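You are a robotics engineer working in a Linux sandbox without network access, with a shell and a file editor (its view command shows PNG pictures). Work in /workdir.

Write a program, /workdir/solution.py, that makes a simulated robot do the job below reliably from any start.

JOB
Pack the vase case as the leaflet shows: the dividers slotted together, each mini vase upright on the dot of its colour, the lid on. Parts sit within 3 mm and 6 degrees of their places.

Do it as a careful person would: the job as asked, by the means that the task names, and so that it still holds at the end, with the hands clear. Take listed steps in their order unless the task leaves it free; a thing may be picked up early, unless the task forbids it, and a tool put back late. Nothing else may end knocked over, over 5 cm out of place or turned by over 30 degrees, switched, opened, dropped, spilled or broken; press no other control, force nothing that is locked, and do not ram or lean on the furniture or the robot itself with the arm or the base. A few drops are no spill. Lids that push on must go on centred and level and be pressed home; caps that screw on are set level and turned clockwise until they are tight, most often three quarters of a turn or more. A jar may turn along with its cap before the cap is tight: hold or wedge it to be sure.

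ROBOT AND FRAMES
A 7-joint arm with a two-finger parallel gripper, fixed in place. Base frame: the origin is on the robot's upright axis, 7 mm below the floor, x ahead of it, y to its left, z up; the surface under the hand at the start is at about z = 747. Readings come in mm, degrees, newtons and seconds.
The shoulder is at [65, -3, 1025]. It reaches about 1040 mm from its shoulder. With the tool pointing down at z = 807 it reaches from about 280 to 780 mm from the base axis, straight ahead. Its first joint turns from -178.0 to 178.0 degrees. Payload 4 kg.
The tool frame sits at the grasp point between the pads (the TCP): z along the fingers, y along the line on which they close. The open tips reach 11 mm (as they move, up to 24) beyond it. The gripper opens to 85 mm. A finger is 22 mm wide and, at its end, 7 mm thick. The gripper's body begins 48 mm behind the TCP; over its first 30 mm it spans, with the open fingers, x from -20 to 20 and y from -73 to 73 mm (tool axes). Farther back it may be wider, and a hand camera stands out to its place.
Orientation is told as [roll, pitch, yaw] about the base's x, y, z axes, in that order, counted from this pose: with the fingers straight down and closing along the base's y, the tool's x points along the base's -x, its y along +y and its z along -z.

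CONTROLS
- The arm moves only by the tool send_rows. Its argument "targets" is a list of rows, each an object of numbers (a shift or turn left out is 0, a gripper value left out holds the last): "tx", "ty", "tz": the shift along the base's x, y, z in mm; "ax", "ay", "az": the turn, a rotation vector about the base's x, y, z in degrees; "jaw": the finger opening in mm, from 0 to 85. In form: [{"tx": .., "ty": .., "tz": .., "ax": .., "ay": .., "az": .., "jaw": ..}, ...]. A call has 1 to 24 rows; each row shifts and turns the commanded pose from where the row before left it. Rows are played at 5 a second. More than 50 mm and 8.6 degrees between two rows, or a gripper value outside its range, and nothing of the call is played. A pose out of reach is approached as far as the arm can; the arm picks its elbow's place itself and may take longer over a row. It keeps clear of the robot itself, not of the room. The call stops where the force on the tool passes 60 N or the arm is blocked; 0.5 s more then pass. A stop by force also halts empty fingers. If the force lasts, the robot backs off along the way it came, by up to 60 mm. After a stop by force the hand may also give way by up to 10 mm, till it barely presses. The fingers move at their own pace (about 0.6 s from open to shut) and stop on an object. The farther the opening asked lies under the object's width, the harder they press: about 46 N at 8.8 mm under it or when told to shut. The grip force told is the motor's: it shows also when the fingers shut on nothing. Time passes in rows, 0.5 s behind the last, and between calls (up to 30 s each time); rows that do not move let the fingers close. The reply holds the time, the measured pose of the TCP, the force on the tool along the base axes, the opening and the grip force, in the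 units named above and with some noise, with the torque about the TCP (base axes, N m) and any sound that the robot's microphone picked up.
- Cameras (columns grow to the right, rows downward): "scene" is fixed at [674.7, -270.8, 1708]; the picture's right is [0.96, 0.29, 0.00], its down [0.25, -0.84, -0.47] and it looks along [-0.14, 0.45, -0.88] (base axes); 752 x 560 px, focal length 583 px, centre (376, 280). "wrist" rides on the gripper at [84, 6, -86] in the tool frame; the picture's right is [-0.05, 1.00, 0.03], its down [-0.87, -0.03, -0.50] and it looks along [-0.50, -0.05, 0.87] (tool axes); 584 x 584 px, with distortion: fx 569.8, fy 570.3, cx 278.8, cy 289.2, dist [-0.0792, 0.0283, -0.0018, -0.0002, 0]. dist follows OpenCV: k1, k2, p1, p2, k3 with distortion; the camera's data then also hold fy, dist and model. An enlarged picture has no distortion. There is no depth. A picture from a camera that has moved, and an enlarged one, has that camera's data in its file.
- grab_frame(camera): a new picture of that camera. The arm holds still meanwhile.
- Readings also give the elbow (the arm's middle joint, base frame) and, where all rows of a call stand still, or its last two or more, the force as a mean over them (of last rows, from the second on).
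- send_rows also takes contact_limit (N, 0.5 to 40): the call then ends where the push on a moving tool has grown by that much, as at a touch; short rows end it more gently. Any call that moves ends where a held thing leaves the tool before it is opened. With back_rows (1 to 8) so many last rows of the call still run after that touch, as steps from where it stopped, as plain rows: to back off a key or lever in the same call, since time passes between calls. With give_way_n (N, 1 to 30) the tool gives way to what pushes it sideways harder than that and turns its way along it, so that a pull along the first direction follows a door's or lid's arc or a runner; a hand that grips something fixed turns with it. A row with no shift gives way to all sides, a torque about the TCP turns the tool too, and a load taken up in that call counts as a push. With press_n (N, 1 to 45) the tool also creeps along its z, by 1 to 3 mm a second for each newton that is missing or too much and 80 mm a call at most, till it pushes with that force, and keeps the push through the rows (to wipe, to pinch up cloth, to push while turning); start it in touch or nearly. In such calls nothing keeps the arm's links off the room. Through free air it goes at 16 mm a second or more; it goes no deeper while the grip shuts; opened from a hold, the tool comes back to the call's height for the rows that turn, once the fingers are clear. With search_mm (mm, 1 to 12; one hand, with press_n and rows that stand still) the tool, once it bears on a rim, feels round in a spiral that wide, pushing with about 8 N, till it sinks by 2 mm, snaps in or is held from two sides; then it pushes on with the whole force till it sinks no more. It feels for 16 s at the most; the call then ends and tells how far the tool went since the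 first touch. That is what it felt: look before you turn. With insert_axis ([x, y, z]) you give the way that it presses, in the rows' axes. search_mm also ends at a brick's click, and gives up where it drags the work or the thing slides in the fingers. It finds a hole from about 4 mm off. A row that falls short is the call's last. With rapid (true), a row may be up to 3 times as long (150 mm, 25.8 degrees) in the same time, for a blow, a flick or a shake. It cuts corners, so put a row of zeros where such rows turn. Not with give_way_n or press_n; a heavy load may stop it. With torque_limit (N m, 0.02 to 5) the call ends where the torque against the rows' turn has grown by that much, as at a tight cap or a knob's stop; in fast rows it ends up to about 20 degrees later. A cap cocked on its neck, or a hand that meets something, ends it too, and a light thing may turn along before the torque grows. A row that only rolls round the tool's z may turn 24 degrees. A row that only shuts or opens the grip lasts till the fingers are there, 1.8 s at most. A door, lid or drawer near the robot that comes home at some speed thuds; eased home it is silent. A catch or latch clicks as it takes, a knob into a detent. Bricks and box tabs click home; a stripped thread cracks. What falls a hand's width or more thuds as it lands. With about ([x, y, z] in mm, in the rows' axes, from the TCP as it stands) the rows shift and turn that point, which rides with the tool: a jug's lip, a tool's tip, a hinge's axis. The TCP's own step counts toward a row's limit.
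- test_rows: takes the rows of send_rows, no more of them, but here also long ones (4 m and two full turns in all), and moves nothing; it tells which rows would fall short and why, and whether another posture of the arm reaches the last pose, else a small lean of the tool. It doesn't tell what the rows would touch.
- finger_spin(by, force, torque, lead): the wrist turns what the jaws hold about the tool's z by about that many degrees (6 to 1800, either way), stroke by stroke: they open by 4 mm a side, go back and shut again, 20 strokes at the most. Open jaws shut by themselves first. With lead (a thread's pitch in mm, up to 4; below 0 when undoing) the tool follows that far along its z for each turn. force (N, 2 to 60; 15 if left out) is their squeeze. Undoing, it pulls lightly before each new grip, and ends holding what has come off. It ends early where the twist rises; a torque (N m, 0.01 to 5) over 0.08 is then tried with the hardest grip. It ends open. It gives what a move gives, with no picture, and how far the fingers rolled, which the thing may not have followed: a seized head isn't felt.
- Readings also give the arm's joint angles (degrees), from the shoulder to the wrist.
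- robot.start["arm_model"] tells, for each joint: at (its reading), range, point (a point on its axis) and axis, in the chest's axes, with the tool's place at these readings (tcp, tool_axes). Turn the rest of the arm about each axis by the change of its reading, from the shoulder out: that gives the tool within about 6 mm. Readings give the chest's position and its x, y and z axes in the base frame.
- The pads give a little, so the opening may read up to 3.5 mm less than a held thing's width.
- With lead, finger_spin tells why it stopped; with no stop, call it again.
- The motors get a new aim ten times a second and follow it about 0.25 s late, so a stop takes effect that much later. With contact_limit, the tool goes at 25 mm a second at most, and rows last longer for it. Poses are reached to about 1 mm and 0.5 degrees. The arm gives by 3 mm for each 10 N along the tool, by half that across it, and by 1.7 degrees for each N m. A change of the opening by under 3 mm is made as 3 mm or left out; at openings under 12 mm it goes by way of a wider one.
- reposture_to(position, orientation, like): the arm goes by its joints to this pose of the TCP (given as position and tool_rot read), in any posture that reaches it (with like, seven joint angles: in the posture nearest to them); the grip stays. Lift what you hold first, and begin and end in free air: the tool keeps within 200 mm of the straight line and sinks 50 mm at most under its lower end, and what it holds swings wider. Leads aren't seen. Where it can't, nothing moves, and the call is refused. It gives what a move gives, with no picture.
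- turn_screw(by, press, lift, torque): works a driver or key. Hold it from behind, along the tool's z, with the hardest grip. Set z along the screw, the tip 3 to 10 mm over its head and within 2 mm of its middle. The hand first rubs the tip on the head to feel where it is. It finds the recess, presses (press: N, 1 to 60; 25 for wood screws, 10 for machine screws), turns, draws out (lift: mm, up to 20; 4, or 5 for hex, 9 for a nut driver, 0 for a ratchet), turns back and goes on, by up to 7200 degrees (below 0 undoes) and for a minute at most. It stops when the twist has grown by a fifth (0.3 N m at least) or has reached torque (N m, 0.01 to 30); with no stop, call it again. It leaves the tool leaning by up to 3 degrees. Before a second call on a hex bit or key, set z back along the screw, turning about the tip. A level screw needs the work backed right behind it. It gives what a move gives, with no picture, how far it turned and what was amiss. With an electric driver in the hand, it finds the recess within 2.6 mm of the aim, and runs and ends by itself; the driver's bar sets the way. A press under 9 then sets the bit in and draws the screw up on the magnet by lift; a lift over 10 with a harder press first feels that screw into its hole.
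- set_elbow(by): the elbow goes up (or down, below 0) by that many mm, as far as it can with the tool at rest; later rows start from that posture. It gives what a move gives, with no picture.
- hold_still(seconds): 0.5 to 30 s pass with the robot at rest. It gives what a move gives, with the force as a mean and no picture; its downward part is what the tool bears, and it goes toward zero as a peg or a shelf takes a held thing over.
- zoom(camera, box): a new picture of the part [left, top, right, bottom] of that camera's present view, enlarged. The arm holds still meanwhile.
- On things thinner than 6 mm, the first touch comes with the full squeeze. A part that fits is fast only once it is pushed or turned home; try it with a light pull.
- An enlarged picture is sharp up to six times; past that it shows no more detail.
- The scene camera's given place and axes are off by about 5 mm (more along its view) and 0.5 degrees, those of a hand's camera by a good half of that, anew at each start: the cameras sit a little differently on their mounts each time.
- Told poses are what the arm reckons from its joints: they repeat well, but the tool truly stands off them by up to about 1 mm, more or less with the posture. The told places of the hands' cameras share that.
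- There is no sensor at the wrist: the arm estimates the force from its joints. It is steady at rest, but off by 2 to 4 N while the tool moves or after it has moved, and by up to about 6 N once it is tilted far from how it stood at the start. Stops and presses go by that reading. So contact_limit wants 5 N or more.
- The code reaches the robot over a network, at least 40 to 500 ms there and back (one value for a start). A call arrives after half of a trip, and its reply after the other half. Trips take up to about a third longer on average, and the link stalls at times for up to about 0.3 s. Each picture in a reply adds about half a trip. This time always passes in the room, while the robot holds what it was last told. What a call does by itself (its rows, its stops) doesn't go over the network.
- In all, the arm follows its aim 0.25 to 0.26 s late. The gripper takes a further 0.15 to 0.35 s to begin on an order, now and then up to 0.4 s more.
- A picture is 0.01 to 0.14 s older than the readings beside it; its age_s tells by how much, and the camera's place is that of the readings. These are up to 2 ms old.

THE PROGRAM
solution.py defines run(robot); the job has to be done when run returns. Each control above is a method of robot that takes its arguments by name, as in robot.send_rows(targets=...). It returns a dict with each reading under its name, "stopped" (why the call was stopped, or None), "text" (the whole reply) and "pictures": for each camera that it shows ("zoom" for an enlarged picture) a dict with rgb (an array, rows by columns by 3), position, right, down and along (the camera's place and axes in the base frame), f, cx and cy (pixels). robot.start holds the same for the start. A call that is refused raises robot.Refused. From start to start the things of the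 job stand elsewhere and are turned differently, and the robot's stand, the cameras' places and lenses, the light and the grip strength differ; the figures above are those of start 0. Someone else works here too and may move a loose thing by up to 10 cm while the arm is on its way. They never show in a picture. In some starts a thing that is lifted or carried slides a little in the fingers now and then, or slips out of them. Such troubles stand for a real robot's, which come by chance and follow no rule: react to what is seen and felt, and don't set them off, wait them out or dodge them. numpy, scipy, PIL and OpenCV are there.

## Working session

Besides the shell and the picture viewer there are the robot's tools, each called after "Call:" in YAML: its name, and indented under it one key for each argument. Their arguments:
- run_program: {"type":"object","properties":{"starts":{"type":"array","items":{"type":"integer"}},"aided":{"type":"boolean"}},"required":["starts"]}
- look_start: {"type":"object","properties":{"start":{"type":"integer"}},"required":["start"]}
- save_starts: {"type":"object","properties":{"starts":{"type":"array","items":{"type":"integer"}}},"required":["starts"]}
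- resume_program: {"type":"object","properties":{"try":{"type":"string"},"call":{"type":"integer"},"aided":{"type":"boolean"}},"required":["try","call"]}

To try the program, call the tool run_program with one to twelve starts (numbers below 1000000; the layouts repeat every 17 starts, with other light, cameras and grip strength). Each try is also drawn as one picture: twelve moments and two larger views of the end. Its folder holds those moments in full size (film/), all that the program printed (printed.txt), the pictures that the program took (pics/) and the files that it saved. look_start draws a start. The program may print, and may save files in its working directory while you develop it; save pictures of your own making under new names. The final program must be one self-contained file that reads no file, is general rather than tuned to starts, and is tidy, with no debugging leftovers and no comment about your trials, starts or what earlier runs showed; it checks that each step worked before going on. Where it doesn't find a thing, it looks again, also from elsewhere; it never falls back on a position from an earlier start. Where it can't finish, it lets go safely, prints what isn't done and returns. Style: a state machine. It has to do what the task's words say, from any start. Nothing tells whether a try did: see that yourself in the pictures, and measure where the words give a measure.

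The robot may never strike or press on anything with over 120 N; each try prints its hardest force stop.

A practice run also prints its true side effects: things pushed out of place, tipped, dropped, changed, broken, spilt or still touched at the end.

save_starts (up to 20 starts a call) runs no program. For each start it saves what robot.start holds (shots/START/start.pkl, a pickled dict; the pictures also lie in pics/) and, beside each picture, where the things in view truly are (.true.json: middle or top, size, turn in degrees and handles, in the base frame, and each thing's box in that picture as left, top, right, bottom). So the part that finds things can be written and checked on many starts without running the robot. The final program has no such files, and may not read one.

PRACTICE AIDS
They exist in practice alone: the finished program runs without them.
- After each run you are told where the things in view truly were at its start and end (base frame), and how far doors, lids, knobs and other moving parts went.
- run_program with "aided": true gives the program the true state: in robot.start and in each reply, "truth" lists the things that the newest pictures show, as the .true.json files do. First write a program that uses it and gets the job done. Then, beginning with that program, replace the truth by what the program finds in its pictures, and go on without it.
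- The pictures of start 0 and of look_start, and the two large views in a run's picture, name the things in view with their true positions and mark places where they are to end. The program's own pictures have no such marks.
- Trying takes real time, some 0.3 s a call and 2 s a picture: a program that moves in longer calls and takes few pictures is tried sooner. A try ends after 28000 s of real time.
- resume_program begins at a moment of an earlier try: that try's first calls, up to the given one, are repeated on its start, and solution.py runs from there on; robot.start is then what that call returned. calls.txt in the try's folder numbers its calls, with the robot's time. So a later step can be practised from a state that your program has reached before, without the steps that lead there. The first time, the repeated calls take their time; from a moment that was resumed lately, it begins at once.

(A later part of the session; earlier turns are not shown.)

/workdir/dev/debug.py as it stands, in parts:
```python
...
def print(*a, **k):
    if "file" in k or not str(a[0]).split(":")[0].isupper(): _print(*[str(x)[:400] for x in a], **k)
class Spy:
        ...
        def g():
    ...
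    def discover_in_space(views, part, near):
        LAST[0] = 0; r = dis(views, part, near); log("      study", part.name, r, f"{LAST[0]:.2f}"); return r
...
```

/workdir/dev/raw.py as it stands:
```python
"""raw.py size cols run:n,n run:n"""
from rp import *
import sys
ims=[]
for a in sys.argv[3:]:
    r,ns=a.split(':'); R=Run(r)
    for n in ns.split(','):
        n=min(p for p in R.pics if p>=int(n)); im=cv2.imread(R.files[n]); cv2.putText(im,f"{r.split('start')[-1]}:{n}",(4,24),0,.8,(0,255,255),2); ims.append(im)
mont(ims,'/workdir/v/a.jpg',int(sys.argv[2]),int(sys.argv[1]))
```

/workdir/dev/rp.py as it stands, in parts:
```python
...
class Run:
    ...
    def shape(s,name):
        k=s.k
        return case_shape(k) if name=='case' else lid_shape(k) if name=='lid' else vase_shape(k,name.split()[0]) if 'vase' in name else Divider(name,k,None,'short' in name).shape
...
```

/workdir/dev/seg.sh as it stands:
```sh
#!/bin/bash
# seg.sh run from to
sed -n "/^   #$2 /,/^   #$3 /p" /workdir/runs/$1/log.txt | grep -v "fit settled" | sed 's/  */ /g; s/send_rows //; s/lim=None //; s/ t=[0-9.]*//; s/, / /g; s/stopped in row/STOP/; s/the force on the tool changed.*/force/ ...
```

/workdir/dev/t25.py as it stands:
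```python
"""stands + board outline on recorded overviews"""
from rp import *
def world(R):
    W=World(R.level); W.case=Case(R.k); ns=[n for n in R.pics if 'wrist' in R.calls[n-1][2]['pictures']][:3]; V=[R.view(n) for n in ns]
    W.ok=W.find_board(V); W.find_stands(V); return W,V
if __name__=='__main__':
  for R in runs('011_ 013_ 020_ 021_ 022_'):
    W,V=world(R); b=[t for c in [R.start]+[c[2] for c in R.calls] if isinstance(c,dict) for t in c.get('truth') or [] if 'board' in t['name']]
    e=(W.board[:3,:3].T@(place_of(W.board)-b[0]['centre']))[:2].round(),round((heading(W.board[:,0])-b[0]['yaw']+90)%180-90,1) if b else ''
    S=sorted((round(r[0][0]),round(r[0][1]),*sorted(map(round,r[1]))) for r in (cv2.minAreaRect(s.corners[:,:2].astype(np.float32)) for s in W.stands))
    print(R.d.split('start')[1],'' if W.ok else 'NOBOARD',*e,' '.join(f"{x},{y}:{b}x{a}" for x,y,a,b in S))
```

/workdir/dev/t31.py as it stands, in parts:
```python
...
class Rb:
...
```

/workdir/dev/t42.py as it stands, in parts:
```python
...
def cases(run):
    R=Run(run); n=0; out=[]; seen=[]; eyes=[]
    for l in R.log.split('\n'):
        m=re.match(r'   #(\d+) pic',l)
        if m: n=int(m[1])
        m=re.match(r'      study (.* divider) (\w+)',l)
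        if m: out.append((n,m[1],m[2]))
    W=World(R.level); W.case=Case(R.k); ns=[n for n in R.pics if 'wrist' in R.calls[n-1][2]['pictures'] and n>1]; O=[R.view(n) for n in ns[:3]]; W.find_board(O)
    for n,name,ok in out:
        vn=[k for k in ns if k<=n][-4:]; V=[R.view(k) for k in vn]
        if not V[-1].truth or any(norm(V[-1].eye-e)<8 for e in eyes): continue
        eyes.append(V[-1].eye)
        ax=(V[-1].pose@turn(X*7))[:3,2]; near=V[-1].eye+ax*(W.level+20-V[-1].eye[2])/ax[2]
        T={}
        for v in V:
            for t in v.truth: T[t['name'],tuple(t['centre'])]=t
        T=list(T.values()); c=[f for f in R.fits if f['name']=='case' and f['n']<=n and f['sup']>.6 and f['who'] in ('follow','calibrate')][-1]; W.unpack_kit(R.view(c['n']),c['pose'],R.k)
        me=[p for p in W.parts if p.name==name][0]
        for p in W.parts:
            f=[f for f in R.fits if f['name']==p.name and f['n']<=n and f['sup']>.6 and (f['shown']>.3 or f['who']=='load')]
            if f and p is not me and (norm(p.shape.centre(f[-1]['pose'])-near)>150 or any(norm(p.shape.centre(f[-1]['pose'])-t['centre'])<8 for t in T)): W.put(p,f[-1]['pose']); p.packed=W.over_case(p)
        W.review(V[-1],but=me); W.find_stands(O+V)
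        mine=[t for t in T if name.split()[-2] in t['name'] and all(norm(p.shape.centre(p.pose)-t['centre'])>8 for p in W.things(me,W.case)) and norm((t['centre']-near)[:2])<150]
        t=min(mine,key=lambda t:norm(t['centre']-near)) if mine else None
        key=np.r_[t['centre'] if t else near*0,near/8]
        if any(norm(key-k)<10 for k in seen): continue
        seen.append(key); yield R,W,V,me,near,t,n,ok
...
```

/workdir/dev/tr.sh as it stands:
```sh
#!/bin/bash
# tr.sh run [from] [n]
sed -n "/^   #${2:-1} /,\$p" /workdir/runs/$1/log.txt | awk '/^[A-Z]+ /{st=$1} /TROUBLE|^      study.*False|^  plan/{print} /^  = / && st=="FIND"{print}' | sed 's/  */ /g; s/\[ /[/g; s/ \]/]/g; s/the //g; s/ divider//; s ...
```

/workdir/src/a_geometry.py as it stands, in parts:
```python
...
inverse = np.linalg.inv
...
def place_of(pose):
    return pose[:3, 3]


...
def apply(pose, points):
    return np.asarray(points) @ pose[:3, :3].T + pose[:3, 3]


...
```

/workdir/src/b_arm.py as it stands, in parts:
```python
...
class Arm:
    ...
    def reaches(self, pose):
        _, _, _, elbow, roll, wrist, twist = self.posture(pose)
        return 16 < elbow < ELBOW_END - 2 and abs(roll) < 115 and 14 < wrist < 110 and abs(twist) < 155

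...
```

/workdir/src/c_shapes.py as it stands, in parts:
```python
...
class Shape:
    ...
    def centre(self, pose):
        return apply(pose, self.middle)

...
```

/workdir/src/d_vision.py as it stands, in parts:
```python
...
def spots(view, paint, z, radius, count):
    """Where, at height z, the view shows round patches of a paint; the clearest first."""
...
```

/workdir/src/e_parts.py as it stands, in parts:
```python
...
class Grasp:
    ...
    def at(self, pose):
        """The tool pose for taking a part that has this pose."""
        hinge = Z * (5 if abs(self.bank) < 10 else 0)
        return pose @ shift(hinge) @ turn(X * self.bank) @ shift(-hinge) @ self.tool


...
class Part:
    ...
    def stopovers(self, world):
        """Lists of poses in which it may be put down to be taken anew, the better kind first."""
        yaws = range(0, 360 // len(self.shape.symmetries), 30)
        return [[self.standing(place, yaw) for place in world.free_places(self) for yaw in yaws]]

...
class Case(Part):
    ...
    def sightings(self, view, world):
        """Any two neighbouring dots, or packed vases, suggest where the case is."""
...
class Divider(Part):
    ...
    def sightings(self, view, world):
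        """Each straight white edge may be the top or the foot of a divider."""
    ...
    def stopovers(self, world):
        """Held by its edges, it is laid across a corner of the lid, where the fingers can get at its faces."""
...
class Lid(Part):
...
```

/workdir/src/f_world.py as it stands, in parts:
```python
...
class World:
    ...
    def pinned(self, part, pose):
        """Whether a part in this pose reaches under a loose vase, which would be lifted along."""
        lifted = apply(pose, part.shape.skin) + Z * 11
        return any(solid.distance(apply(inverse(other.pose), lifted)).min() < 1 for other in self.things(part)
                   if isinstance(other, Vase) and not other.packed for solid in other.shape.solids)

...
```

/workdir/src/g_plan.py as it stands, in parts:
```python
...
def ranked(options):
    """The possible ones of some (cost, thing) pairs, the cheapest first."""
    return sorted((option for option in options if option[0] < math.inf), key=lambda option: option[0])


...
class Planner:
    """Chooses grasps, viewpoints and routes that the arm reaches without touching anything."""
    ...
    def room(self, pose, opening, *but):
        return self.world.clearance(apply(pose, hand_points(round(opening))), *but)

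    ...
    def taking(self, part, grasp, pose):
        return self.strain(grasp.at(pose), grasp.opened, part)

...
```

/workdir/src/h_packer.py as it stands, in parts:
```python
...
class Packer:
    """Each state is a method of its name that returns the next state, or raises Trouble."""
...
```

Call:
run_program:
  starts: [170,171,178,179,180,181,182,183]
  aided: true

```text
start 170: the program ran to its end; ended at 2050 s after 770 calls; force stops 0; side effects: none; picture: runs/045_start170/film.png
truly, at the start (base frame, mm): vase case middle [475.0, 169.0, 772.0], turned -155.0 degrees; long divider middle [606.0, 319.0, 770.0], turned 131.0 degrees; short divider middle [444.0, 452.0, 770.0], turned 117.0 degrees; short divider middle [495.0, 483.0, 770.0], turned 146.0 degrees; red mini vase middle [715.0, 19.0, 783.0], turned -30.0 degrees; orange mini vase middle [775.0, 183.0, 783.0], turned -117.0 degrees; yellow mini vase middle [601.0, -50.0, 783.0], turned 179.0 degrees; green mini vase middle [612.0, 54.0, 783.0], turned -64.0 degrees; blue mini vase middle [822.0, 112.0, 783.0], turned 175.0 degrees; purple mini vase middle [604.0, 125.0, 783.0], turned -69.0 degrees; clear case lid middle [287.0, 450.0, 787.0], turned 124.0 degrees; blue project board middle [545.0, 268.0, 756.0], turned -51.0 degrees
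truly, at the end (base frame, mm): vase case middle [511.0, 204.0, 772.0], turned 115.0 degrees; long divider middle [-10.0, 187.0, 47.0], turned 14.0 degrees; short divider middle [444.0, 452.0, 770.0], turned 117.0 degrees; short divider middle [495.0, 483.0, 770.0], turned 146.0 degrees; red mini vase middle [715.0, 19.0, 783.0], turned -30.0 degrees; orange mini vase middle [775.0, 183.0, 783.0], turned -117.0 degrees; yellow mini vase middle [601.0, -50.0, 783.0], turned 179.0 degrees; green mini vase middle [612.0, 54.0, 783.0], turned -64.0 degrees; blue mini vase middle [822.0, 112.0, 783.0], turned 175.0 degrees; purple mini vase middle [604.0, 125.0, 783.0], turned -69.0 degrees; clear case lid middle [347.0, 402.0, 787.0], turned 124.0 degrees
Not done: long divider, first short divider, second short divider, yellow vase, orange vase, red vase, purple vase, blue vase, green vase, lid

start 171: the program ran to its end; ended at 988 s after 455 calls; force stops 0; side effects: case cross0 was dropped, not set down; picture: runs/045_start171/film.png
truly, at the start (base frame, mm): vase case middle [607.0, 268.0, 766.0], turned -90.0 degrees; long divider middle [686.0, 377.0, 764.0], turned 135.0 degrees; short divider middle [493.0, 485.0, 764.0], turned 139.0 degrees; short divider middle [536.0, 509.0, 764.0], turned 138.0 degrees; red mini vase middle [497.0, 157.0, 773.0], turned -159.0 degrees; orange mini vase middle [789.0, -54.0, 777.0], turned -89.0 degrees; yellow mini vase middle [676.0, 36.0, 777.0], turned 132.0 degrees; green mini vase middle [780.0, 259.0, 777.0], turned 33.0 degrees; blue mini vase middle [732.0, 163.0, 777.0], turned -34.0 degrees; purple mini vase middle [906.0, 138.0, 777.0], turned 97.0 degrees; clear case lid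 middle [333.0, 448.0, 781.0], turned -98.0 degrees; blue project board middle [613.0, 297.0, 749.0], turned -45.0 degrees
truly, at the end (base frame, mm): vase case middle [607.0, 268.0, 766.0], turned -90.0 degrees; long divider middle [607.0, 268.0, 770.0], turned -90.0 degrees; short divider middle [570.0, 362.0, 764.0], turned 176.0 degrees; short divider middle [608.0, 243.0, 770.0], turned -180.0 degrees; red mini vase middle [497.0, 157.0, 773.0], turned -159.0 degrees; orange mini vase middle [789.0, -54.0, 777.0], turned -89.0 degrees; yellow mini vase middle [676.0, 36.0, 777.0], turned 132.0 degrees; green mini vase middle [780.0, 259.0, 777.0], turned 33.0 degrees; blue mini vase middle [732.0, 163.0, 777.0], turned -34.0 degrees; purple mini vase middle [906.0, 138.0, 777.0], turned 97.0 degrees; clear case lid middle [333.0, 448.0, 781.0], turned -98.0 degrees; blue project board middle [613.0, 297.0, 749.0], turned -45.0 degrees; vase case leaflet middle [856.0, 466.0, 874.0], turned -43.0 degrees
Not done: second short divider, yellow vase, orange vase, red vase, purple vase, blue vase, green vase, lid

start 178: the program ran to its end; ended at 1242 s after 511 calls; force stops 0; side effects: none; picture: runs/045_start178/film.png
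truly, at the start (base frame, mm): vase case middle [464.0, 265.0, 766.0], turned -64.0 degrees; long divider middle [582.0, 364.0, 764.0], turned 132.0 degrees; short divider middle [421.0, 495.0, 764.0], turned 132.0 degrees; short divider middle [442.0, 532.0, 764.0], turned 130.0 degrees; red mini vase middle [793.0, 62.0, 776.0], turned -48.0 degrees; orange mini vase middle [713.0, 272.0, 776.0], turned 161.0 degrees; yellow mini vase middle [630.0, 239.0, 776.0], turned 114.0 degrees; green mini vase middle [765.0, -69.0, 762.0], turned -149.0 degrees; blue mini vase middle [549.0, -8.0, 771.0], turned 4.0 degrees; purple mini vase middle [511.0, 111.0, 776.0], turned 94.0 degrees; clear case lid middle [306.0, 467.0, 780.0], turned -81.0 degrees; blue project board middle [513.0, 302.0, 749.0], turned -48.0 degrees
truly, at the end (base frame, mm): vase case middle [464.0, 265.0, 766.0], turned -64.0 degrees; long divider middle [248.0, 321.0, 745.0], turned -158.0 degrees; short divider middle [421.0, 495.0, 764.0], turned 132.0 degrees; short divider middle [442.0, 532.0, 764.0], turned 130.0 degrees; red mini vase middle [793.0, 62.0, 776.0], turned -48.0 degrees; orange mini vase middle [713.0, 272.0, 776.0], turned 161.0 degrees; yellow mini vase middle [630.0, 239.0, 776.0], turned 114.0 degrees; green mini vase middle [765.0, -69.0, 762.0], turned -149.0 degrees; blue mini vase middle [549.0, -8.0, 771.0], turned 4.0 degrees; purple mini vase middle [511.0, 111.0, 776.0], turned 94.0 degrees; clear case lid middle [306.0, 467.0, 780.0], turned -81.0 degrees; blue project board middle [513.0, 302.0, 749.0], turned -48.0 degrees
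Not done: long divider, first short divider, second short divider, yellow vase, orange vase, red vase, purple vase, blue vase, green vase, lid

start 179: the program ran to its end; ended at 634 s after 278 calls; force stops 0; side effects: none; picture: runs/045_start179/film.png
truly, at the start (base frame, mm): vase case middle [470.0, 264.0, 776.0], turned -131.0 degrees; long divider middle [605.0, 354.0, 774.0], turned 132.0 degrees; short divider middle [449.0, 503.0, 774.0], turned 130.0 degrees; short divider middle [489.0, 518.0, 774.0], turned 142.0 degrees; red mini vase middle [628.0, 145.0, 787.0], turned -21.0 degrees; orange mini vase middle [734.0, -47.0, 787.0], turned 121.0 degrees; yellow mini vase middle [601.0, -9.0, 787.0], turned 150.0 degrees; green mini vase middle [641.0, 77.0, 787.0], turned -7.0 degrees; blue mini vase middle [795.0, 114.0, 787.0], turned 100.0 degrees; purple mini vase middle [712.0, 301.0, 787.0], turned 20.0 degrees; clear case lid middle [333.0, 377.0, 791.0], turned -97.0 degrees
truly, at the end (base frame, mm): vase case middle [470.0, 264.0, 776.0], turned -131.0 degrees; long divider middle [470.0, 265.0, 780.0], turned -131.0 degrees; short divider middle [453.0, 245.0, 780.0], turned 139.0 degrees; short divider middle [487.0, 285.0, 780.0], turned 139.0 degrees; red mini vase middle [628.0, 145.0, 787.0], turned -21.0 degrees; orange mini vase middle [734.0, -47.0, 787.0], turned 121.0 degrees; yellow mini vase middle [601.0, -9.0, 787.0], turned 150.0 degrees; green mini vase middle [641.0, 77.0, 787.0], turned -7.0 degrees; blue mini vase middle [795.0, 114.0, 787.0], turned 100.0 degrees; purple mini vase middle [712.0, 301.0, 787.0], turned 20.0 degrees; clear case lid middle [333.0, 377.0, 791.0], turned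 -97.0 degrees; blue project board middle [540.0, 295.0, 758.0], turned -50.0 degrees; vase case leaflet middle [842.0, 433.0, 883.0], turned -59.0 degrees

start 180: the program ran to its end; ended at 1170 s after 372 calls; force stops 0; side effects: none; picture: runs/045_start180/film.png
truly, at the start (base frame, mm): vase case middle [446.0, 221.0, 764.0], turned -74.0 degrees; long divider middle [621.0, 342.0, 762.0], turned 132.0 degrees; short divider middle [460.0, 465.0, 762.0], turned 137.0 degrees; short divider middle [473.0, 513.0, 762.0], turned 131.0 degrees; red mini vase middle [673.0, 180.0, 774.0], turned -14.0 degrees; orange mini vase middle [626.0, -11.0, 770.0], turned -87.0 degrees; yellow mini vase middle [886.0, 93.0, 774.0], turned -19.0 degrees; green mini vase middle [568.0, 80.0, 774.0], turned -19.0 degrees; blue mini vase middle [705.0, 1.0, 774.0], turned 129.0 degrees; purple mini vase middle [760.0, 165.0, 774.0], turned -137.0 degrees; clear case lid middle [255.0, 423.0, 778.0], turned 75.0 degrees
truly, at the end (base frame, mm): vase case middle [445.0, 221.0, 764.0], turned -74.0 degrees; long divider middle [522.0, 127.0, 749.0], turned -146.0 degrees; short divider middle [459.0, 464.0, 762.0], turned 137.0 degrees; short divider middle [473.0, 513.0, 762.0], turned 131.0 degrees; red mini vase middle [673.0, 179.0, 774.0], turned -14.0 degrees; orange mini vase middle [625.0, -12.0, 770.0], turned -88.0 degrees; yellow mini vase middle [886.0, 91.0, 774.0], turned -19.0 degrees; green mini vase middle [567.0, 79.0, 774.0], turned -19.0 degrees; blue mini vase middle [704.0, 0.0, 774.0], turned 129.0 degrees; purple mini vase middle [759.0, 164.0, 774.0], turned -137.0 degrees; clear case lid middle [255.0, 423.0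, 778.0], turned 75.0 degrees; blue project board middle [570.0, 279.0, 747.0], turned -43.0 degrees
Not done: long divider, first short divider, second short divider, yellow vase, orange vase, red vase, purple vase, blue vase, green vase, lid

start 181: the program ran to its end; ended at 672 s after 311 calls; force stops 0; side effects: none; picture: runs/045_start181/film.png
truly, at the start (base frame, mm): vase case middle [480.0, 190.0, 770.0], turned 40.0 degrees; long divider middle [606.0, 305.0, 768.0], turned 130.0 degrees; short divider middle [429.0, 431.0, 768.0], turned 132.0 degrees; short divider middle [480.0, 472.0, 768.0], turned 128.0 degrees; red mini vase middle [834.0, 24.0, 781.0], turned -11.0 degrees; orange mini vase middle [567.0, 79.0, 781.0], turned 40.0 degrees; yellow mini vase middle [743.0, -63.0, 781.0], turned -18.0 degrees; green mini vase middle [617.0, 17.0, 781.0], turned 150.0 degrees; blue mini vase middle [706.0, 224.0, 781.0], turned -81.0 degrees; purple mini vase middle [796.0, 125.0, 781.0], turned -121.0 degrees; clear case lid middle [261.0, 425.0, 785.0], turned 131.0 degrees; blue project board middle [530.0, 241.0, 752.0], turned -50.0 degrees; vase case leaflet middle [728.0, 477.0, 876.0], turned -43.0 degrees
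truly, at the end (base frame, mm): vase case middle [480.0, 190.0, 770.0], turned 40.0 degrees; long divider middle [480.0, 190.0, 774.0], turned -140.0 degrees; short divider middle [460.0, 174.0, 774.0], turned -50.0 degrees; short divider middle [501.0, 207.0, 774.0], turned -50.0 degrees; red mini vase middle [834.0, 24.0, 781.0], turned -11.0 degrees; orange mini vase middle [567.0, 79.0, 781.0], turned 40.0 degrees; yellow mini vase middle [743.0, -63.0, 781.0], turned -18.0 degrees; green mini vase middle [617.0, 17.0, 781.0], turned 150.0 degrees; blue mini vase middle [706.0, 224.0, 781.0], turned -81.0 degrees; purple mini vase middle [796.0, 125.0, 781.0], turned -121.0 degrees; clear case lid middle [261.0, 425.0, 785.0], turned 131.0 degrees; blue project board middle [530.0, 241.0, 752.0], turned -50.0 degrees; vase case leaflet middle [728.0, 477.0, 876.0], turned -43.0 degrees

start 182: the program ran to its end; ended at 952 s after 369 calls; force stops 0; side effects: none; picture: runs/045_start182/film.png
truly, at the start (base frame, mm): vase case middle [489.0, 387.0, 763.0], turned 49.0 degrees; long divider middle [615.0, 433.0, 761.0], turned 138.0 degrees; short divider middle [470.0, 549.0, 761.0], turned 140.0 degrees; short divider middle [494.0, 563.0, 761.0], turned 126.0 degrees; red mini vase middle [640.0, 108.0, 774.0], turned -79.0 degrees; orange mini vase middle [880.0, 124.0, 774.0], turned 79.0 degrees; yellow mini vase middle [825.0, 155.0, 774.0], turned 31.0 degrees; green mini vase middle [702.0, 320.0, 774.0], turned 57.0 degrees; blue mini vase middle [605.0, 261.0, 774.0], turned 4.0 degrees; purple mini vase middle [732.0, 67.0, 774.0], turned -109.0 degrees; clear case lid middle [279.0, 506.0, 778.0], turned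 16.0 degrees; blue project board middle [549.0, 345.0, 746.0], turned -48.0 degrees
truly, at the end (base frame, mm): vase case middle [489.0, 387.0, 763.0], turned 49.0 degrees; long divider middle [489.0, 388.0, 767.0], turned -131.0 degrees; short divider middle [479.0, 559.0, 748.0], turned 139.0 degrees; short divider middle [485.0, 533.0, 755.0], turned 81.0 degrees; red mini vase middle [640.0, 108.0, 774.0], turned -79.0 degrees; orange mini vase middle [880.0, 124.0, 774.0], turned 79.0 degrees; yellow mini vase middle [825.0, 155.0, 774.0], turned 31.0 degrees; green mini vase middle [702.0, 320.0, 774.0], turned 57.0 degrees; blue mini vase middle [605.0, 261.0, 774.0], turned 4.0 degrees; purple mini vase middle [732.0, 67.0, 774.0], turned -109.0 degrees; clear case lid middle [279.0, 506.0, 778.0], turned 16.0 degrees; blue project board middle [549.0, 345.0, 746.0], turned -48.0 degrees; vase case leaflet middle [769.0, 588.0, 871.0], turned -45.0 degrees
Not done: first short divider, second short divider, yellow vase, orange vase, red vase, purple vase, blue vase, green vase, lid

start 183: the program ran to its end; ended at 690 s after 341 calls; force stops 0; side effects: none; picture: runs/045_start183/film.png
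truly, at the start (base frame, mm): vase case middle [329.0, 328.0, 774.0], turned 84.0 degrees; long divider middle [446.0, 484.0, 772.0], turned 141.0 degrees; short divider middle [280.0, 604.0, 772.0], turned 140.0 degrees; short divider middle [294.0, 633.0, 772.0], turned 158.0 degrees; red mini vase middle [670.0, 376.0, 785.0], turned 111.0 degrees; orange mini vase middle [246.0, 454.0, 785.0], turned 139.0 degrees; yellow mini vase middle [532.0, 257.0, 785.0], turned -7.0 degrees; green mini vase middle [664.0, 104.0, 785.0], turned -40.0 degrees; blue mini vase middle [569.0, 84.0, 785.0], turned 87.0 degrees; purple mini vase middle [644.0, 204.0, 785.0], turned -117.0 degrees; clear case lid middle [128.0, 504.0, 789.0], turned 65.0 degrees; blue project board middle [404.0, 419.0, 757.0], turned -40.0 degrees
truly, at the end (base frame, mm): vase case middle [328.0, 329.0, 774.0], turned 84.0 degrees; long divider middle [328.0, 329.0, 778.0], turned 84.0 degrees; short divider middle [325.0, 304.0, 778.0], turned -6.0 degrees; short divider middle [331.0, 354.0, 778.0], turned 174.0 degrees; red mini vase middle [670.0, 376.0, 785.0], turned 111.0 degrees; orange mini vase middle [246.0, 454.0, 785.0], turned 139.0 degrees; yellow mini vase middle [532.0, 257.0, 785.0], turned -7.0 degrees; green mini vase middle [664.0, 104.0, 785.0], turned -40.0 degrees; blue mini vase middle [569.0, 84.0, 785.0], turned 87.0 degrees; purple mini vase middle [644.0, 204.0, 785.0], turned -117.0 degrees; clear case lid middle [128.0, 504.0, 789.0], turned 65.0 degrees; blue project board middle [404.0, 419.0, 757.0], turned -40.0 degrees; vase case leaflet middle [531.0, 699.0, 881.0], turned -44.0 degrees
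```

```bash
cd /workdir && for s in 170 178 180; do echo "== $s"; dev/tr.sh 045_start$s 30 24 | grep -v "^ plan" | cut -c1-75; done
```

```text
== 170
 #41 carry: DROP long 15/18
 = long [562 271 756] ERR [0 0 -0] yaw 0 lean 90/90
 = long [563 287 756] ERR [1 0 -0] yaw 0 lean 90/90
 = long [421 314 756] ERR [0 1 -0] yaw 0 lean 90/90
 = long [418 273 756] ERR [1 0 -0] yaw 0 lean 90/90
 = long [377 248 756] ERR [0 0 -0] yaw -0 lean 90/90
 study long False 0
 = long [487 121 755] ERR [497 -65 723] yaw 10 lean 0/90
 #203 grasp: long is no longer where it was
 study long False 0
 = long [503 129 755] ERR [513 -57 723] yaw 10 lean 0/90
 #241 grasp: fingers missed long
 study long False 0
 study long False 0
 study long False 0
 study long False 0
 #306 find: long is not clear to see
 = long [468 180 755] ERR [478 -6 723] yaw 11 lean 0/90
 study long False 1
 = long [477 168 755] ERR [487 -18 723] yaw 11 lean 0/90
== 178
 #42 carry: DROP long 11/20
 #52 check: long does not sit right
 = long [481 276 774] ERR [0 -0 0] yaw -0 lean 100/99
 study long False 0
 #156 find: long is not to be seen
 = long [282 382 788] ERR [23 69 43] yaw 31 lean 90/87
 study long False 0
 #192 find: long is not to be seen
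 = long [282 382 788] ERR [23 69 43] yaw 31 lean 90/87
 study long False 0
 study long False 0
 study long False 0
 study long False 0
 #261 find: long is not to be seen
 = long [282 382 788] ERR [23 69 43] yaw 31 lean 90/87
 study long False 0
 #297 find: long is not to be seen
 = long [282 382 788] ERR [23 69 43] yaw 31 lean 90/87
 study long False 0
 #333 find: long is not to be seen
 = long [282 382 788] ERR [23 69 43] yaw 31 lean 90/87
 = long [253 307 744] ERR [0 -0 0] yaw 0 lean 82/87
== 180
 #41 carry: DROP long 7/28
 = long [617 337 756] ERR [0 0 0] yaw -0 lean 91/90
 = long [618 303 752] ERR [0 0 0] yaw 0 lean 83/87
 = long [617 290 747] ERR [0 0 -0] yaw -0 lean 69/73
 = long [625 268 748] ERR [0 0 -0] yaw -0 lean 90/90
 = long [626 268 748] ERR [0 0 -0] yaw 0 lean 90/90
 = long [625 267 748] ERR [-0 0 -0] yaw 0 lean 90/90
 = long [626 267 748] ERR [0 -0 -0] yaw 0 lean 90/90
 = long [643 250 748] ERR [-0 0 -0] yaw -0 lean 90/90
 = long [598 205 748] ERR [0 -0 -0] yaw -0 lean 90/90
 = long [607 195 748] ERR [-0 0 -0] yaw -0 lean 90/90
 = long [583 171 748] ERR [-0 0 -0] yaw 0 lean 90/90
 = long [544 131 748] ERR [0 0 -0] yaw -0 lean 90/90
 = long [541 128 748] ERR [0 0 -0] yaw -0 lean 90/90
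 = long [536 123 748] ERR [0 0 -0] yaw 0 lean 90/90
 = long [530 118 748] ERR [0 0 -0] yaw 0 lean 90/90
 = long [530 114 748] ERR [0 0 -0] yaw -0 lean 90/90
 = long [530 115 748] ERR [0 -0 -0] yaw 0 lean 90/90
 #347 push: long cannot be pushed to an edge
 = long [530 115 748] ERR [0 -0 -0] yaw 0 lean 90/90
 #359 push: long cannot be pushed to an edge
 = long [530 115 748] ERR [0 -0 -0] yaw 0 lean 90/90
 #371 push: long cannot be pushed to an edge
```

```bash
cd /workdir && grep -n "^[A-Z]\|plan" runs/045_start170/log.txt | sed -n 14,24p | cut -c1-90; dev/seg.sh 045_start170 118 165 120 | grep -v "n=1 \|pic\|fit " | head -16; echo; dev/seg.sh 045_start178 64 135 120 | grep -v "n=1 \|pic\|fit \|follow" | head -24; cd dev; python raw.py 400 4 045_start170:118,122,150 045_start178:64 045_start180:51,96,200,345
```

```text
129:PUSH long divider cpu 34
135:FIND long divider cpu 38
176:GRASP long divider cpu 51
177:PUSH long divider cpu 52
183:FIND long divider cpu 54
197:GRASP long divider cpu 68
198:PUSH long divider cpu 69
204:FIND long divider cpu 71
219:GRASP long divider cpu 86
220:PUSH long divider cpu 86
226:FIND long divider cpu 86
 #119 n=12 p=[558.0 276.0 1150.7] r=[-4.2 8.3 -148.6] F=[-1.7 0.2 0.2] w=85.3 0.0N 
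 #121 n=11 p=[694.9 18.2 1147.4] r=[-3.4 18.2 -175.6] F=[-1.1 0.4 2.4] w=85.3 0.0N 
 follow yellow sup 0.00 shown 0.00 d [-0. 0. 0.] [ 0. -0. -0.]
 follow yellow sup 0.93 shown 0.10 d [ 0.2 -0.2 0. ] [ 0. -0. -2.8]
 follow yellow sup 0.93 shown 1.00 d [-0.3 0.2 -0. ] [-0. 0. 0.1]
 follow orange sup 0.00 shown 0.00 d [-0.1 0. 0.1] [-0. 0. -0.]
 follow orange sup 0.99 shown 1.00 d [ 0.2 -0.1 0. ] [0. 0. 0.4]
 follow red sup 0.00 shown 0.00 d [0. 0.1 0.1] [-0. -0. 0.]
 follow red sup 0.00 shown 0.00 d [0. 0. 0.1] [-0. -0. 0.]
 follow red sup 1.00 shown 1.00 d [ 0.1 0.3 -0. ] [-0. 0. -0.2]
 follow purple sup 0.00 shown 0.00 d [-0. 0. 0.] [0. 0. 0.]
 follow purple sup 0.96 shown 1.00 d [-0.1 -0.2 -0. ] [-0. 0. 0.3]
 follow blue sup 0.00 shown 0.00 d [-0. 0. 0.] [-0. 0. -0.]
 follow blue sup 0.33 shown 0.02 d [0.6 0.4 0. ] [-0. 0. 0.6]
 follow blue sup 0.87 shown 1.00 d [-0.2 0.3 -0. ] [0. 0. 0.1]
 follow green sup 0.00 shown 0.00 d [0. 0. 0.] [-0. 0. -0.]

 #65 n=13 p=[508.7 226.2 1027.7] r=[-1.0 -8.0 125.3] F=[2.2 -2.2 -0.5] w=85.2 0.1N 
 #67 n=16 p=[528.0 305.3 1027.0] r=[-1.2 -8.4 -144.8] F=[0.3 -1.9 -0.2] w=85.2 0.1N 
 #69 n=16 p=[448.9 324.5 1027.8] r=[-1.1 -8.1 -54.8] F=[0.3 -0.3 0.1] w=85.2 0.0N 
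 #71 n=16 p=[433.6 241.6 1027.7] r=[-0.3 16.7 -144.9] F=[1.5 -0.3 -2.0] w=85.2 0.0N 
 study long divider True 0.97
 #73 reposture_to n=0 p=[432.7 242.4 1027.4] r=[-0.3 16.7 -144.9] F=[0.4 -2.2 -2.3] w=85.2 0.0N 
 = long divider [481.64 276.83 774.64] ERR [ 0.23 -0.79 0.07] yaw -0.1 lean 100.5/99
GRASP long divider cpu 40
 #74 n=10 p=[452.4 266.7 836.6] r=[10.4 -3.6 -104.8] F=[-2.1 0.6 0.5] w=36.0 0.0N 
 #77 n=15 lim=6.0 p=[460.4 261.1 788.2] r=[10.4 -3.6 -104.9] F=[-1.8 1.2 1.5] w=36.0 0.1N 
 #108 n=4 p=[461.1 260.7 811.9] r=[10.4 -3.6 -104.8] F=[2.1 1.1 -4.2] w=28.0 1.9N 
 plan [17.14 19.18 14.07] pitch 90 w 28.1 bank 0.0 False [282.37 382.01 794.12]
CARRY long divider cpu 54
 #109 n=15 p=[260.8 377.4 849.1] r=[0.2 -15.2 -126.4] F=[-1.2 0.8 0.4] w=28.0 2.0N 
 load long est [-0. -0.22 0. ] [-0. 0. -0.01] sup 0.55 true [0.59 0.16 1.87] 89 /90.3 
 = long divider [281.98 382.84 830.03] ERR [-0.36 0.17 1.96] yaw -0.3 lean 90.3/89
 = case [464.16 264.65 749.93] ERR [ 0.16 -0.35 -0.11] yaw 0.4 lean 0.0/0
SEAT long divider cpu 54
 #114 n=3 p=[260.7 377.1 844.5] r=[0.2 -15.2 -126.4] F=[-0.5 0.5 0.2] w=28.0 2.5N 
 #115 n=22 lim=6.0 p=[260.8 377.3 812.1] r=[0.2 -15.2 -126.4] F=[0.0 3.0 1.7] w=28.0 2.4N 
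 seated [-0.44 -5.72 0.25] [0.18 0.13 0.19]
RELEASE long divider cpu 54
 #121 n=7 p=[269.2 387.8 855.8] r=[0.2 -15.1 -126.4] F=[-0.9 2.3 -1.9] w=34.8 0.0N 
CHECK long divider cpu 54
```

View /workdir/v/a.jpg

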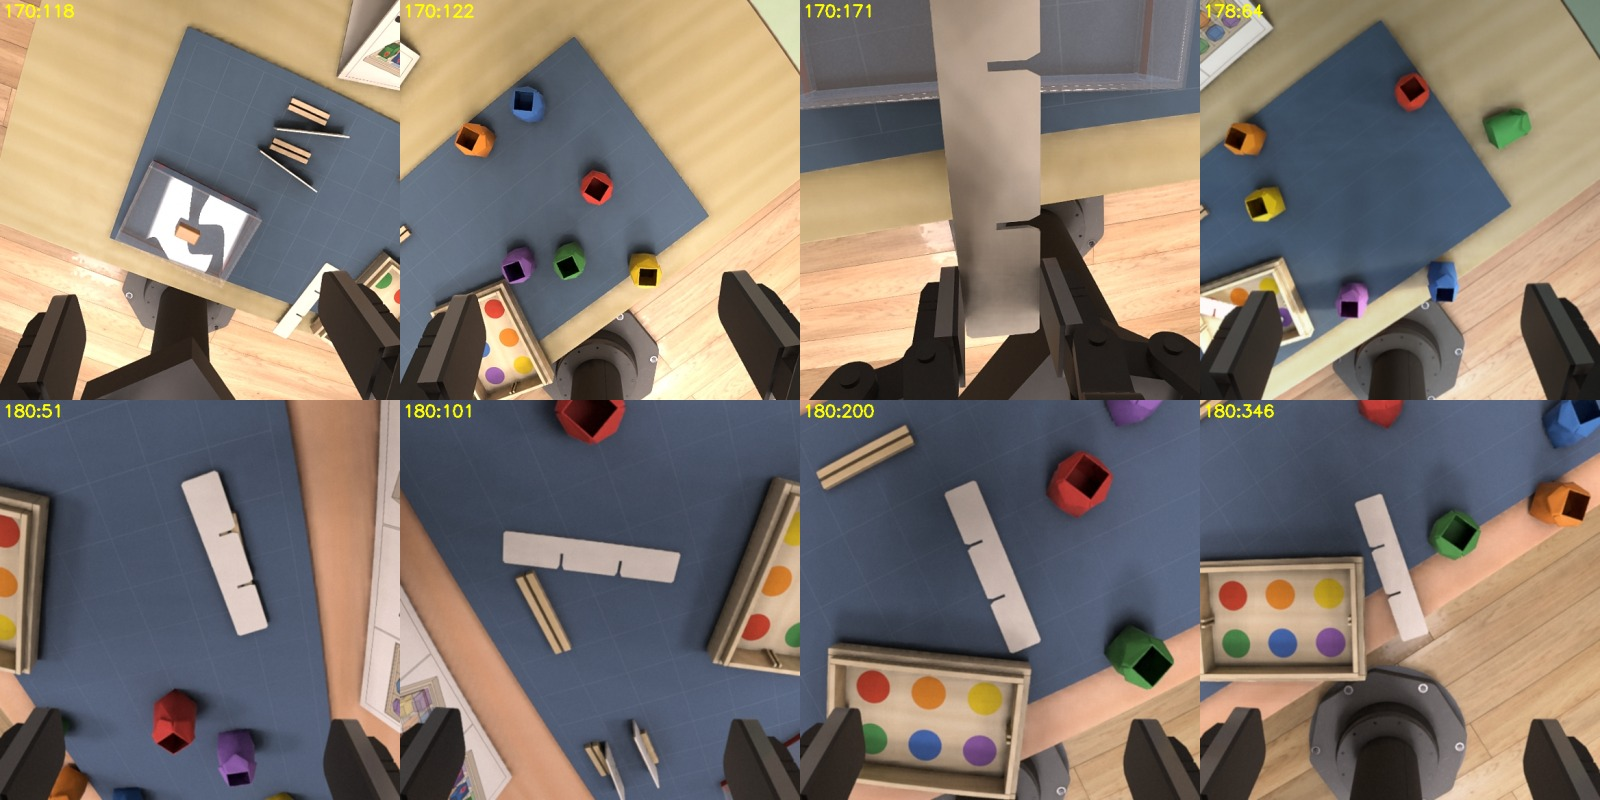

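```bash
cd /workdir && grep "  plan" runs/045_start170/log.txt | head -3; dev/seg.sh 045_start170 131 180 110 | grep -v "pic\|fit \|follow" | awk '!/n=1 / || NR%5==0' | head -22; echo; dev/seg.sh 045_start178 115 120 110 | head -7; cd dev; cat > t44.py <<'E'
from t42 import *
run,n0=sys.argv[1].split('/')
for R,W,V,me,near,t,n,ok in cases(run.replace(':','_start')):
    if n<int(n0): continue
    st=dict(R.start,pictures={'wrist':dict(R.start['pictures']['wrist'],rgb=np.zeros((584,584,3),np.uint8))}); P=Packer(Rb(st)); pl=Planner(P.arm,W)
    print(n,W.discover_in_space(V,me,near),apply(inverse(W.board),me.shape.centre(me.pose)),W.board_half,W.pinned(me,me.pose),[p.name for p in W.parts if p.missing])
    holds=ranked((g.cost+pl.taking(me,g,me.pose),g) for g in me.grasps); print(len(holds),[(round(c),place_of(g.tool).round()) for c,g in holds[:3]])
    E=[g for g in me.grasps if g.width>5 and g.at(me.pose)[2,2]<-.8]; print(max(pl.room(g.at(me.pose),g.opened,me) for g in E),sum(P.arm.reaches(g.at(me.pose)) for g in E),len(E),[len(s) for s in me.stopovers(W)]); break
E
python t44.py 045:180/290
```

```text
  plan [12.   -0.   38.31] pitch 0 w 2.0 bank 0.0 True [475.19 169.13 761.83]
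  plan [ 52.46 -18.29  14.49] pitch 90 w 29.0 bank 0.0 False [280.79 375.66 801.3 ]
  plan [12.   -0.   38.31] pitch 0 w 2.0 bank 16 True [475.06 169.06 761.47]
 #131 reposture_to n=0 p=[339.3 205.1 1033.3] r=[-3.6 18.5 -141.1] F=[-1.1 0.5 1.4] w=85.3 0.0N 
 = long divider [377.03 248.69 756.84] ERR [ 0.46 0.25 -0.16] yaw -0.1 lean 90.0/90
GRASP long divider cpu 103
 #132 n=8 p=[339.3 209.2 825.1] r=[-0.1 0.0 -148.9] F=[-0.9 0.1 -0.7] w=36.9 0.2N 
 #134 n=1 p=[339.7 209.6 820.0] r=[-0.1 0.0 -148.9] F=[-0.2 0.8 0.0] w=36.9 0.0N 
 #135 n=15 lim=6.0 p=[339.2 209.3 774.8] r=[-0.1 0.0 -149.4] F=[0.9 -0.4 1.4] w=36.9 0.1N 
 #139 n=1 p=[339.4 209.5 775.1] r=[-0.1 0.1 -149.4] F=[0.7 -0.4 1.5] w=30.7 0.0N 
 #144 n=1 p=[339.4 209.5 775.1] r=[-0.1 0.1 -149.4] F=[0.8 -0.3 1.5] w=34.8 0.0N 
 #149 n=1 p=[339.4 209.5 775.1] r=[-0.1 0.1 -149.4] F=[0.6 -0.5 1.5] w=29.6 0.0N 
 #154 n=1 p=[339.4 209.5 775.1] r=[-0.1 0.1 -149.4] F=[0.8 -0.4 1.5] w=33.5 0.0N 
 #159 n=1 p=[339.4 209.5 775.1] r=[-0.1 0.1 -149.4] F=[0.8 -0.3 1.5] w=28.9 2.5N 
 #164 n=1 p=[339.4 209.5 775.1] r=[-0.1 0.1 -149.4] F=[0.7 -0.3 1.6] w=28.9 2.3N 
 #166 n=20 p=[432.0 284.2 798.7] r=[-0.1 -0.1 -149.4] F=[0.5 -1.5 0.1] w=28.9 2.7N 
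 plan [ 52.46 -18.29 14.49] pitch 90 w 29.0 bank 0.0 False [280.79 375.66 801.3 ]
CARRY long divider cpu 114
 #167 n=14 p=[245.0 333.3 854.8] r=[0.1 0.0 -145.8] F=[0.9 -0.6 -0.3] w=28.9 1.9N 
 load long est [0. 0.1 0. ] [0. 0. 0.01] sup 0.64 true [-0.25 0.79 0.49] 90 /89.8 
 = long divider [280.66 374.69 836.43] ERR [-0.18 0.71 0.49] yaw 0.2 lean 89.8/90
 = case [475.06 169.06 755.47] ERR [ 0.06 0.06 -0.09] yaw -0.3 lean 0.0/0
SEAT long divider cpu 115
 #172 n=3 p=[245.6 334.1 850.5] r=[0.1 0.0 -145.3] F=[-0.7 -0.1 0.8] w=28.9 1.7N 
 #173 n=22 lim=6.0 p=[245.6 334.0 817.2] r=[0.1 0.0 -145.3] F=[-0.8 -0.3 1.1] w=28.9 2.0N 

 #115 n=22 lim=6.0 p=[260.8 377.3 812.1] r=[0.2 -15.2 -126.4] F=[0.0 3.0 1.7] w=28.0 2.4N 
 #116 n=1 lim=6.0 p=[261.0 377.1 810.0] r=[0.2 -15.2 -126.4] F=[0.7 1.2 0.1] w=28.0 2.4N 
 #117 n=1 lim=6.0 p=[261.2 377.2 809.5] r=[0.2 -15.2 -126.4] F=[2.0 2.8 0.5] w=28.0 2.2N 
 #118 n=1 lim=6.0 p=[261.1 377.0 807.6] r=[0.2 -15.2 -126.4] F=[-0.2 2.3 0.7] w=28.0 1.8N 
 seated [-0.44 -5.72 0.25] [0.18 0.13 0.19]
RELEASE long divider cpu 54
 #119 n=1 p=[261.1 376.9 807.6] r=[0.2 -15.2 -126.4] F=[-0.1 2.3 0.4] w=28.0 2.2N 
292 True [  67.44 -138.62    0.98] [392.96 154.26] False ['lid']
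16 [(64, array([51., 18., 14.])), (78, array([65., 18., 14.])), (85, array([37., 18., 14.]))]
7.696120133843351 84 120 [18, 0]
```

```bash
cd /workdir && dev/seg.sh 045_start170 173 181 110 | head -12; grep "lid sup" runs/045_start180/log.txt | head -5; grep "lid sup" runs/045_start178/log.txt | head -3; cd dev; cat > t45.py <<'E'
from t31 import *
R=Run('045_start180'); ns=[n for n in R.pics if n>1][:3]; W,V=world(R); W.parts=[1]; lid=Lid(R.k,None); W.parts=[]
for v in V: print([(round(s.support,2),round(s.shown,2),place_of(s.pose).round()) for s in lid.sightings(v,W)[:2]], spots(v,'handle',W.level+55,12,6).round()[:,:2].tolist())
print(ns)
E
python t45.py | sed 's/np.float64//g'; python raw.py 500 3 045_start178:110,122 045_start180:2
```

```text
 #173 n=22 lim=6.0 p=[245.6 334.0 817.2] r=[0.1 0.0 -145.3] F=[-0.8 -0.3 1.1] w=28.9 2.0N 
 #174 n=1 lim=6.0 p=[245.8 334.0 816.4] r=[0.1 0.0 -145.3] F=[0.8 0.3 1.3] w=28.9 1.9N 
 #175 n=1 lim=6.0 p=[246.0 334.2 814.2] r=[0.1 0.0 -145.3] F=[0.0 -0.9 0.1] w=28.9 2.1N 
 #176 n=1 lim=6.0 p=[245.7 333.9 813.1] r=[0.1 0.0 -145.3] F=[-1.3 -0.3 -0.4] w=28.9 2.0N 
 seated [ 0.16 6.52 -0. ] [ 0.12 -0.19 -0.01]
RELEASE long divider cpu 115
 #177 n=1 p=[245.9 334.1 812.1] r=[0.1 0.0 -145.3] F=[-0.3 0.3 0.6] w=28.9 2.2N 
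 #178 n=1 p=[245.8 334.0 812.0] r=[0.1 0.0 -145.3] F=[-0.4 0.3 0.5] w=35.6 0.1N 
 #179 n=7 p=[245.3 333.7 861.7] r=[0.1 0.0 -145.3] F=[-1.2 -2.0 -1.0] w=35.6 0.1N thud
CHECK long divider cpu 115
 = long divider [280.66 375.57 794.78] ERR [ -0.09 1.65 -41.19] yaw 0.7 lean 89.9/90
 = case [475.06 169.06 755.47] ERR [ 0.06 0.06 -0.09] yaw -0.3 lean 0.0/0
      spot lid sup 0.45 shown 0.19 d [-5.7 -0.3  0. ] [-0.  -0.   0.4]
      spot lid sup 0.40 shown 0.25 d [-0.5  4.1  0. ] [-0.  -0.  -0.9]
      spot lid sup 0.39 shown 1.00 d [ 0.  0. -0.] [-0. -0.  0.]
      spot lid sup 0.30 shown 1.00 d [ 0.2 -0.2 -0. ] [ 0.  -0.   1.7]
      spot lid sup 0.21 shown 0.95 d [-0.2 -0.2  0. ] [ 0. -0.  2.]
      spot lid sup 0.52 shown 1.00 d [ 0. -0.  0.] [-0. -0. -0.]
      spot lid sup 0.30 shown 0.30 d [-4.5 -0.   0. ] [-0.   0.  -0.5]
      spot lid sup 0.22 shown 0.54 d [-0.1  0.2  0. ] [0.  0.  0.2]
[((0.24), 0.41, array([467., 181., 747.])), ((0.25), 0.38, array([472., 186., 747.]))] [[461.0, 263.0], [257.0, 431.0], [470.0, 185.0], [419.0, 632.0], [476.0, 518.0], [443.0, 485.0]]
[((0.25), 0.61, array([631.,  31., 747.])), ((0.16), 0.49, array([723., 355., 747.]))] [[488.0, 237.0], [629.0, 30.0], [617.0, 360.0], [719.0, 357.0], [524.0, 477.0], [653.0, 327.0]]
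[((0.26), 0.33, array([531., 160., 747.])), ((0.25), 0.33, array([531., 160., 747.]))] [[642.0, -1.0], [801.0, 266.0], [537.0, 98.0], [531.0, 161.0], [849.0, 2.0], [876.0, 35.0]]
[2, 4, 6]
```

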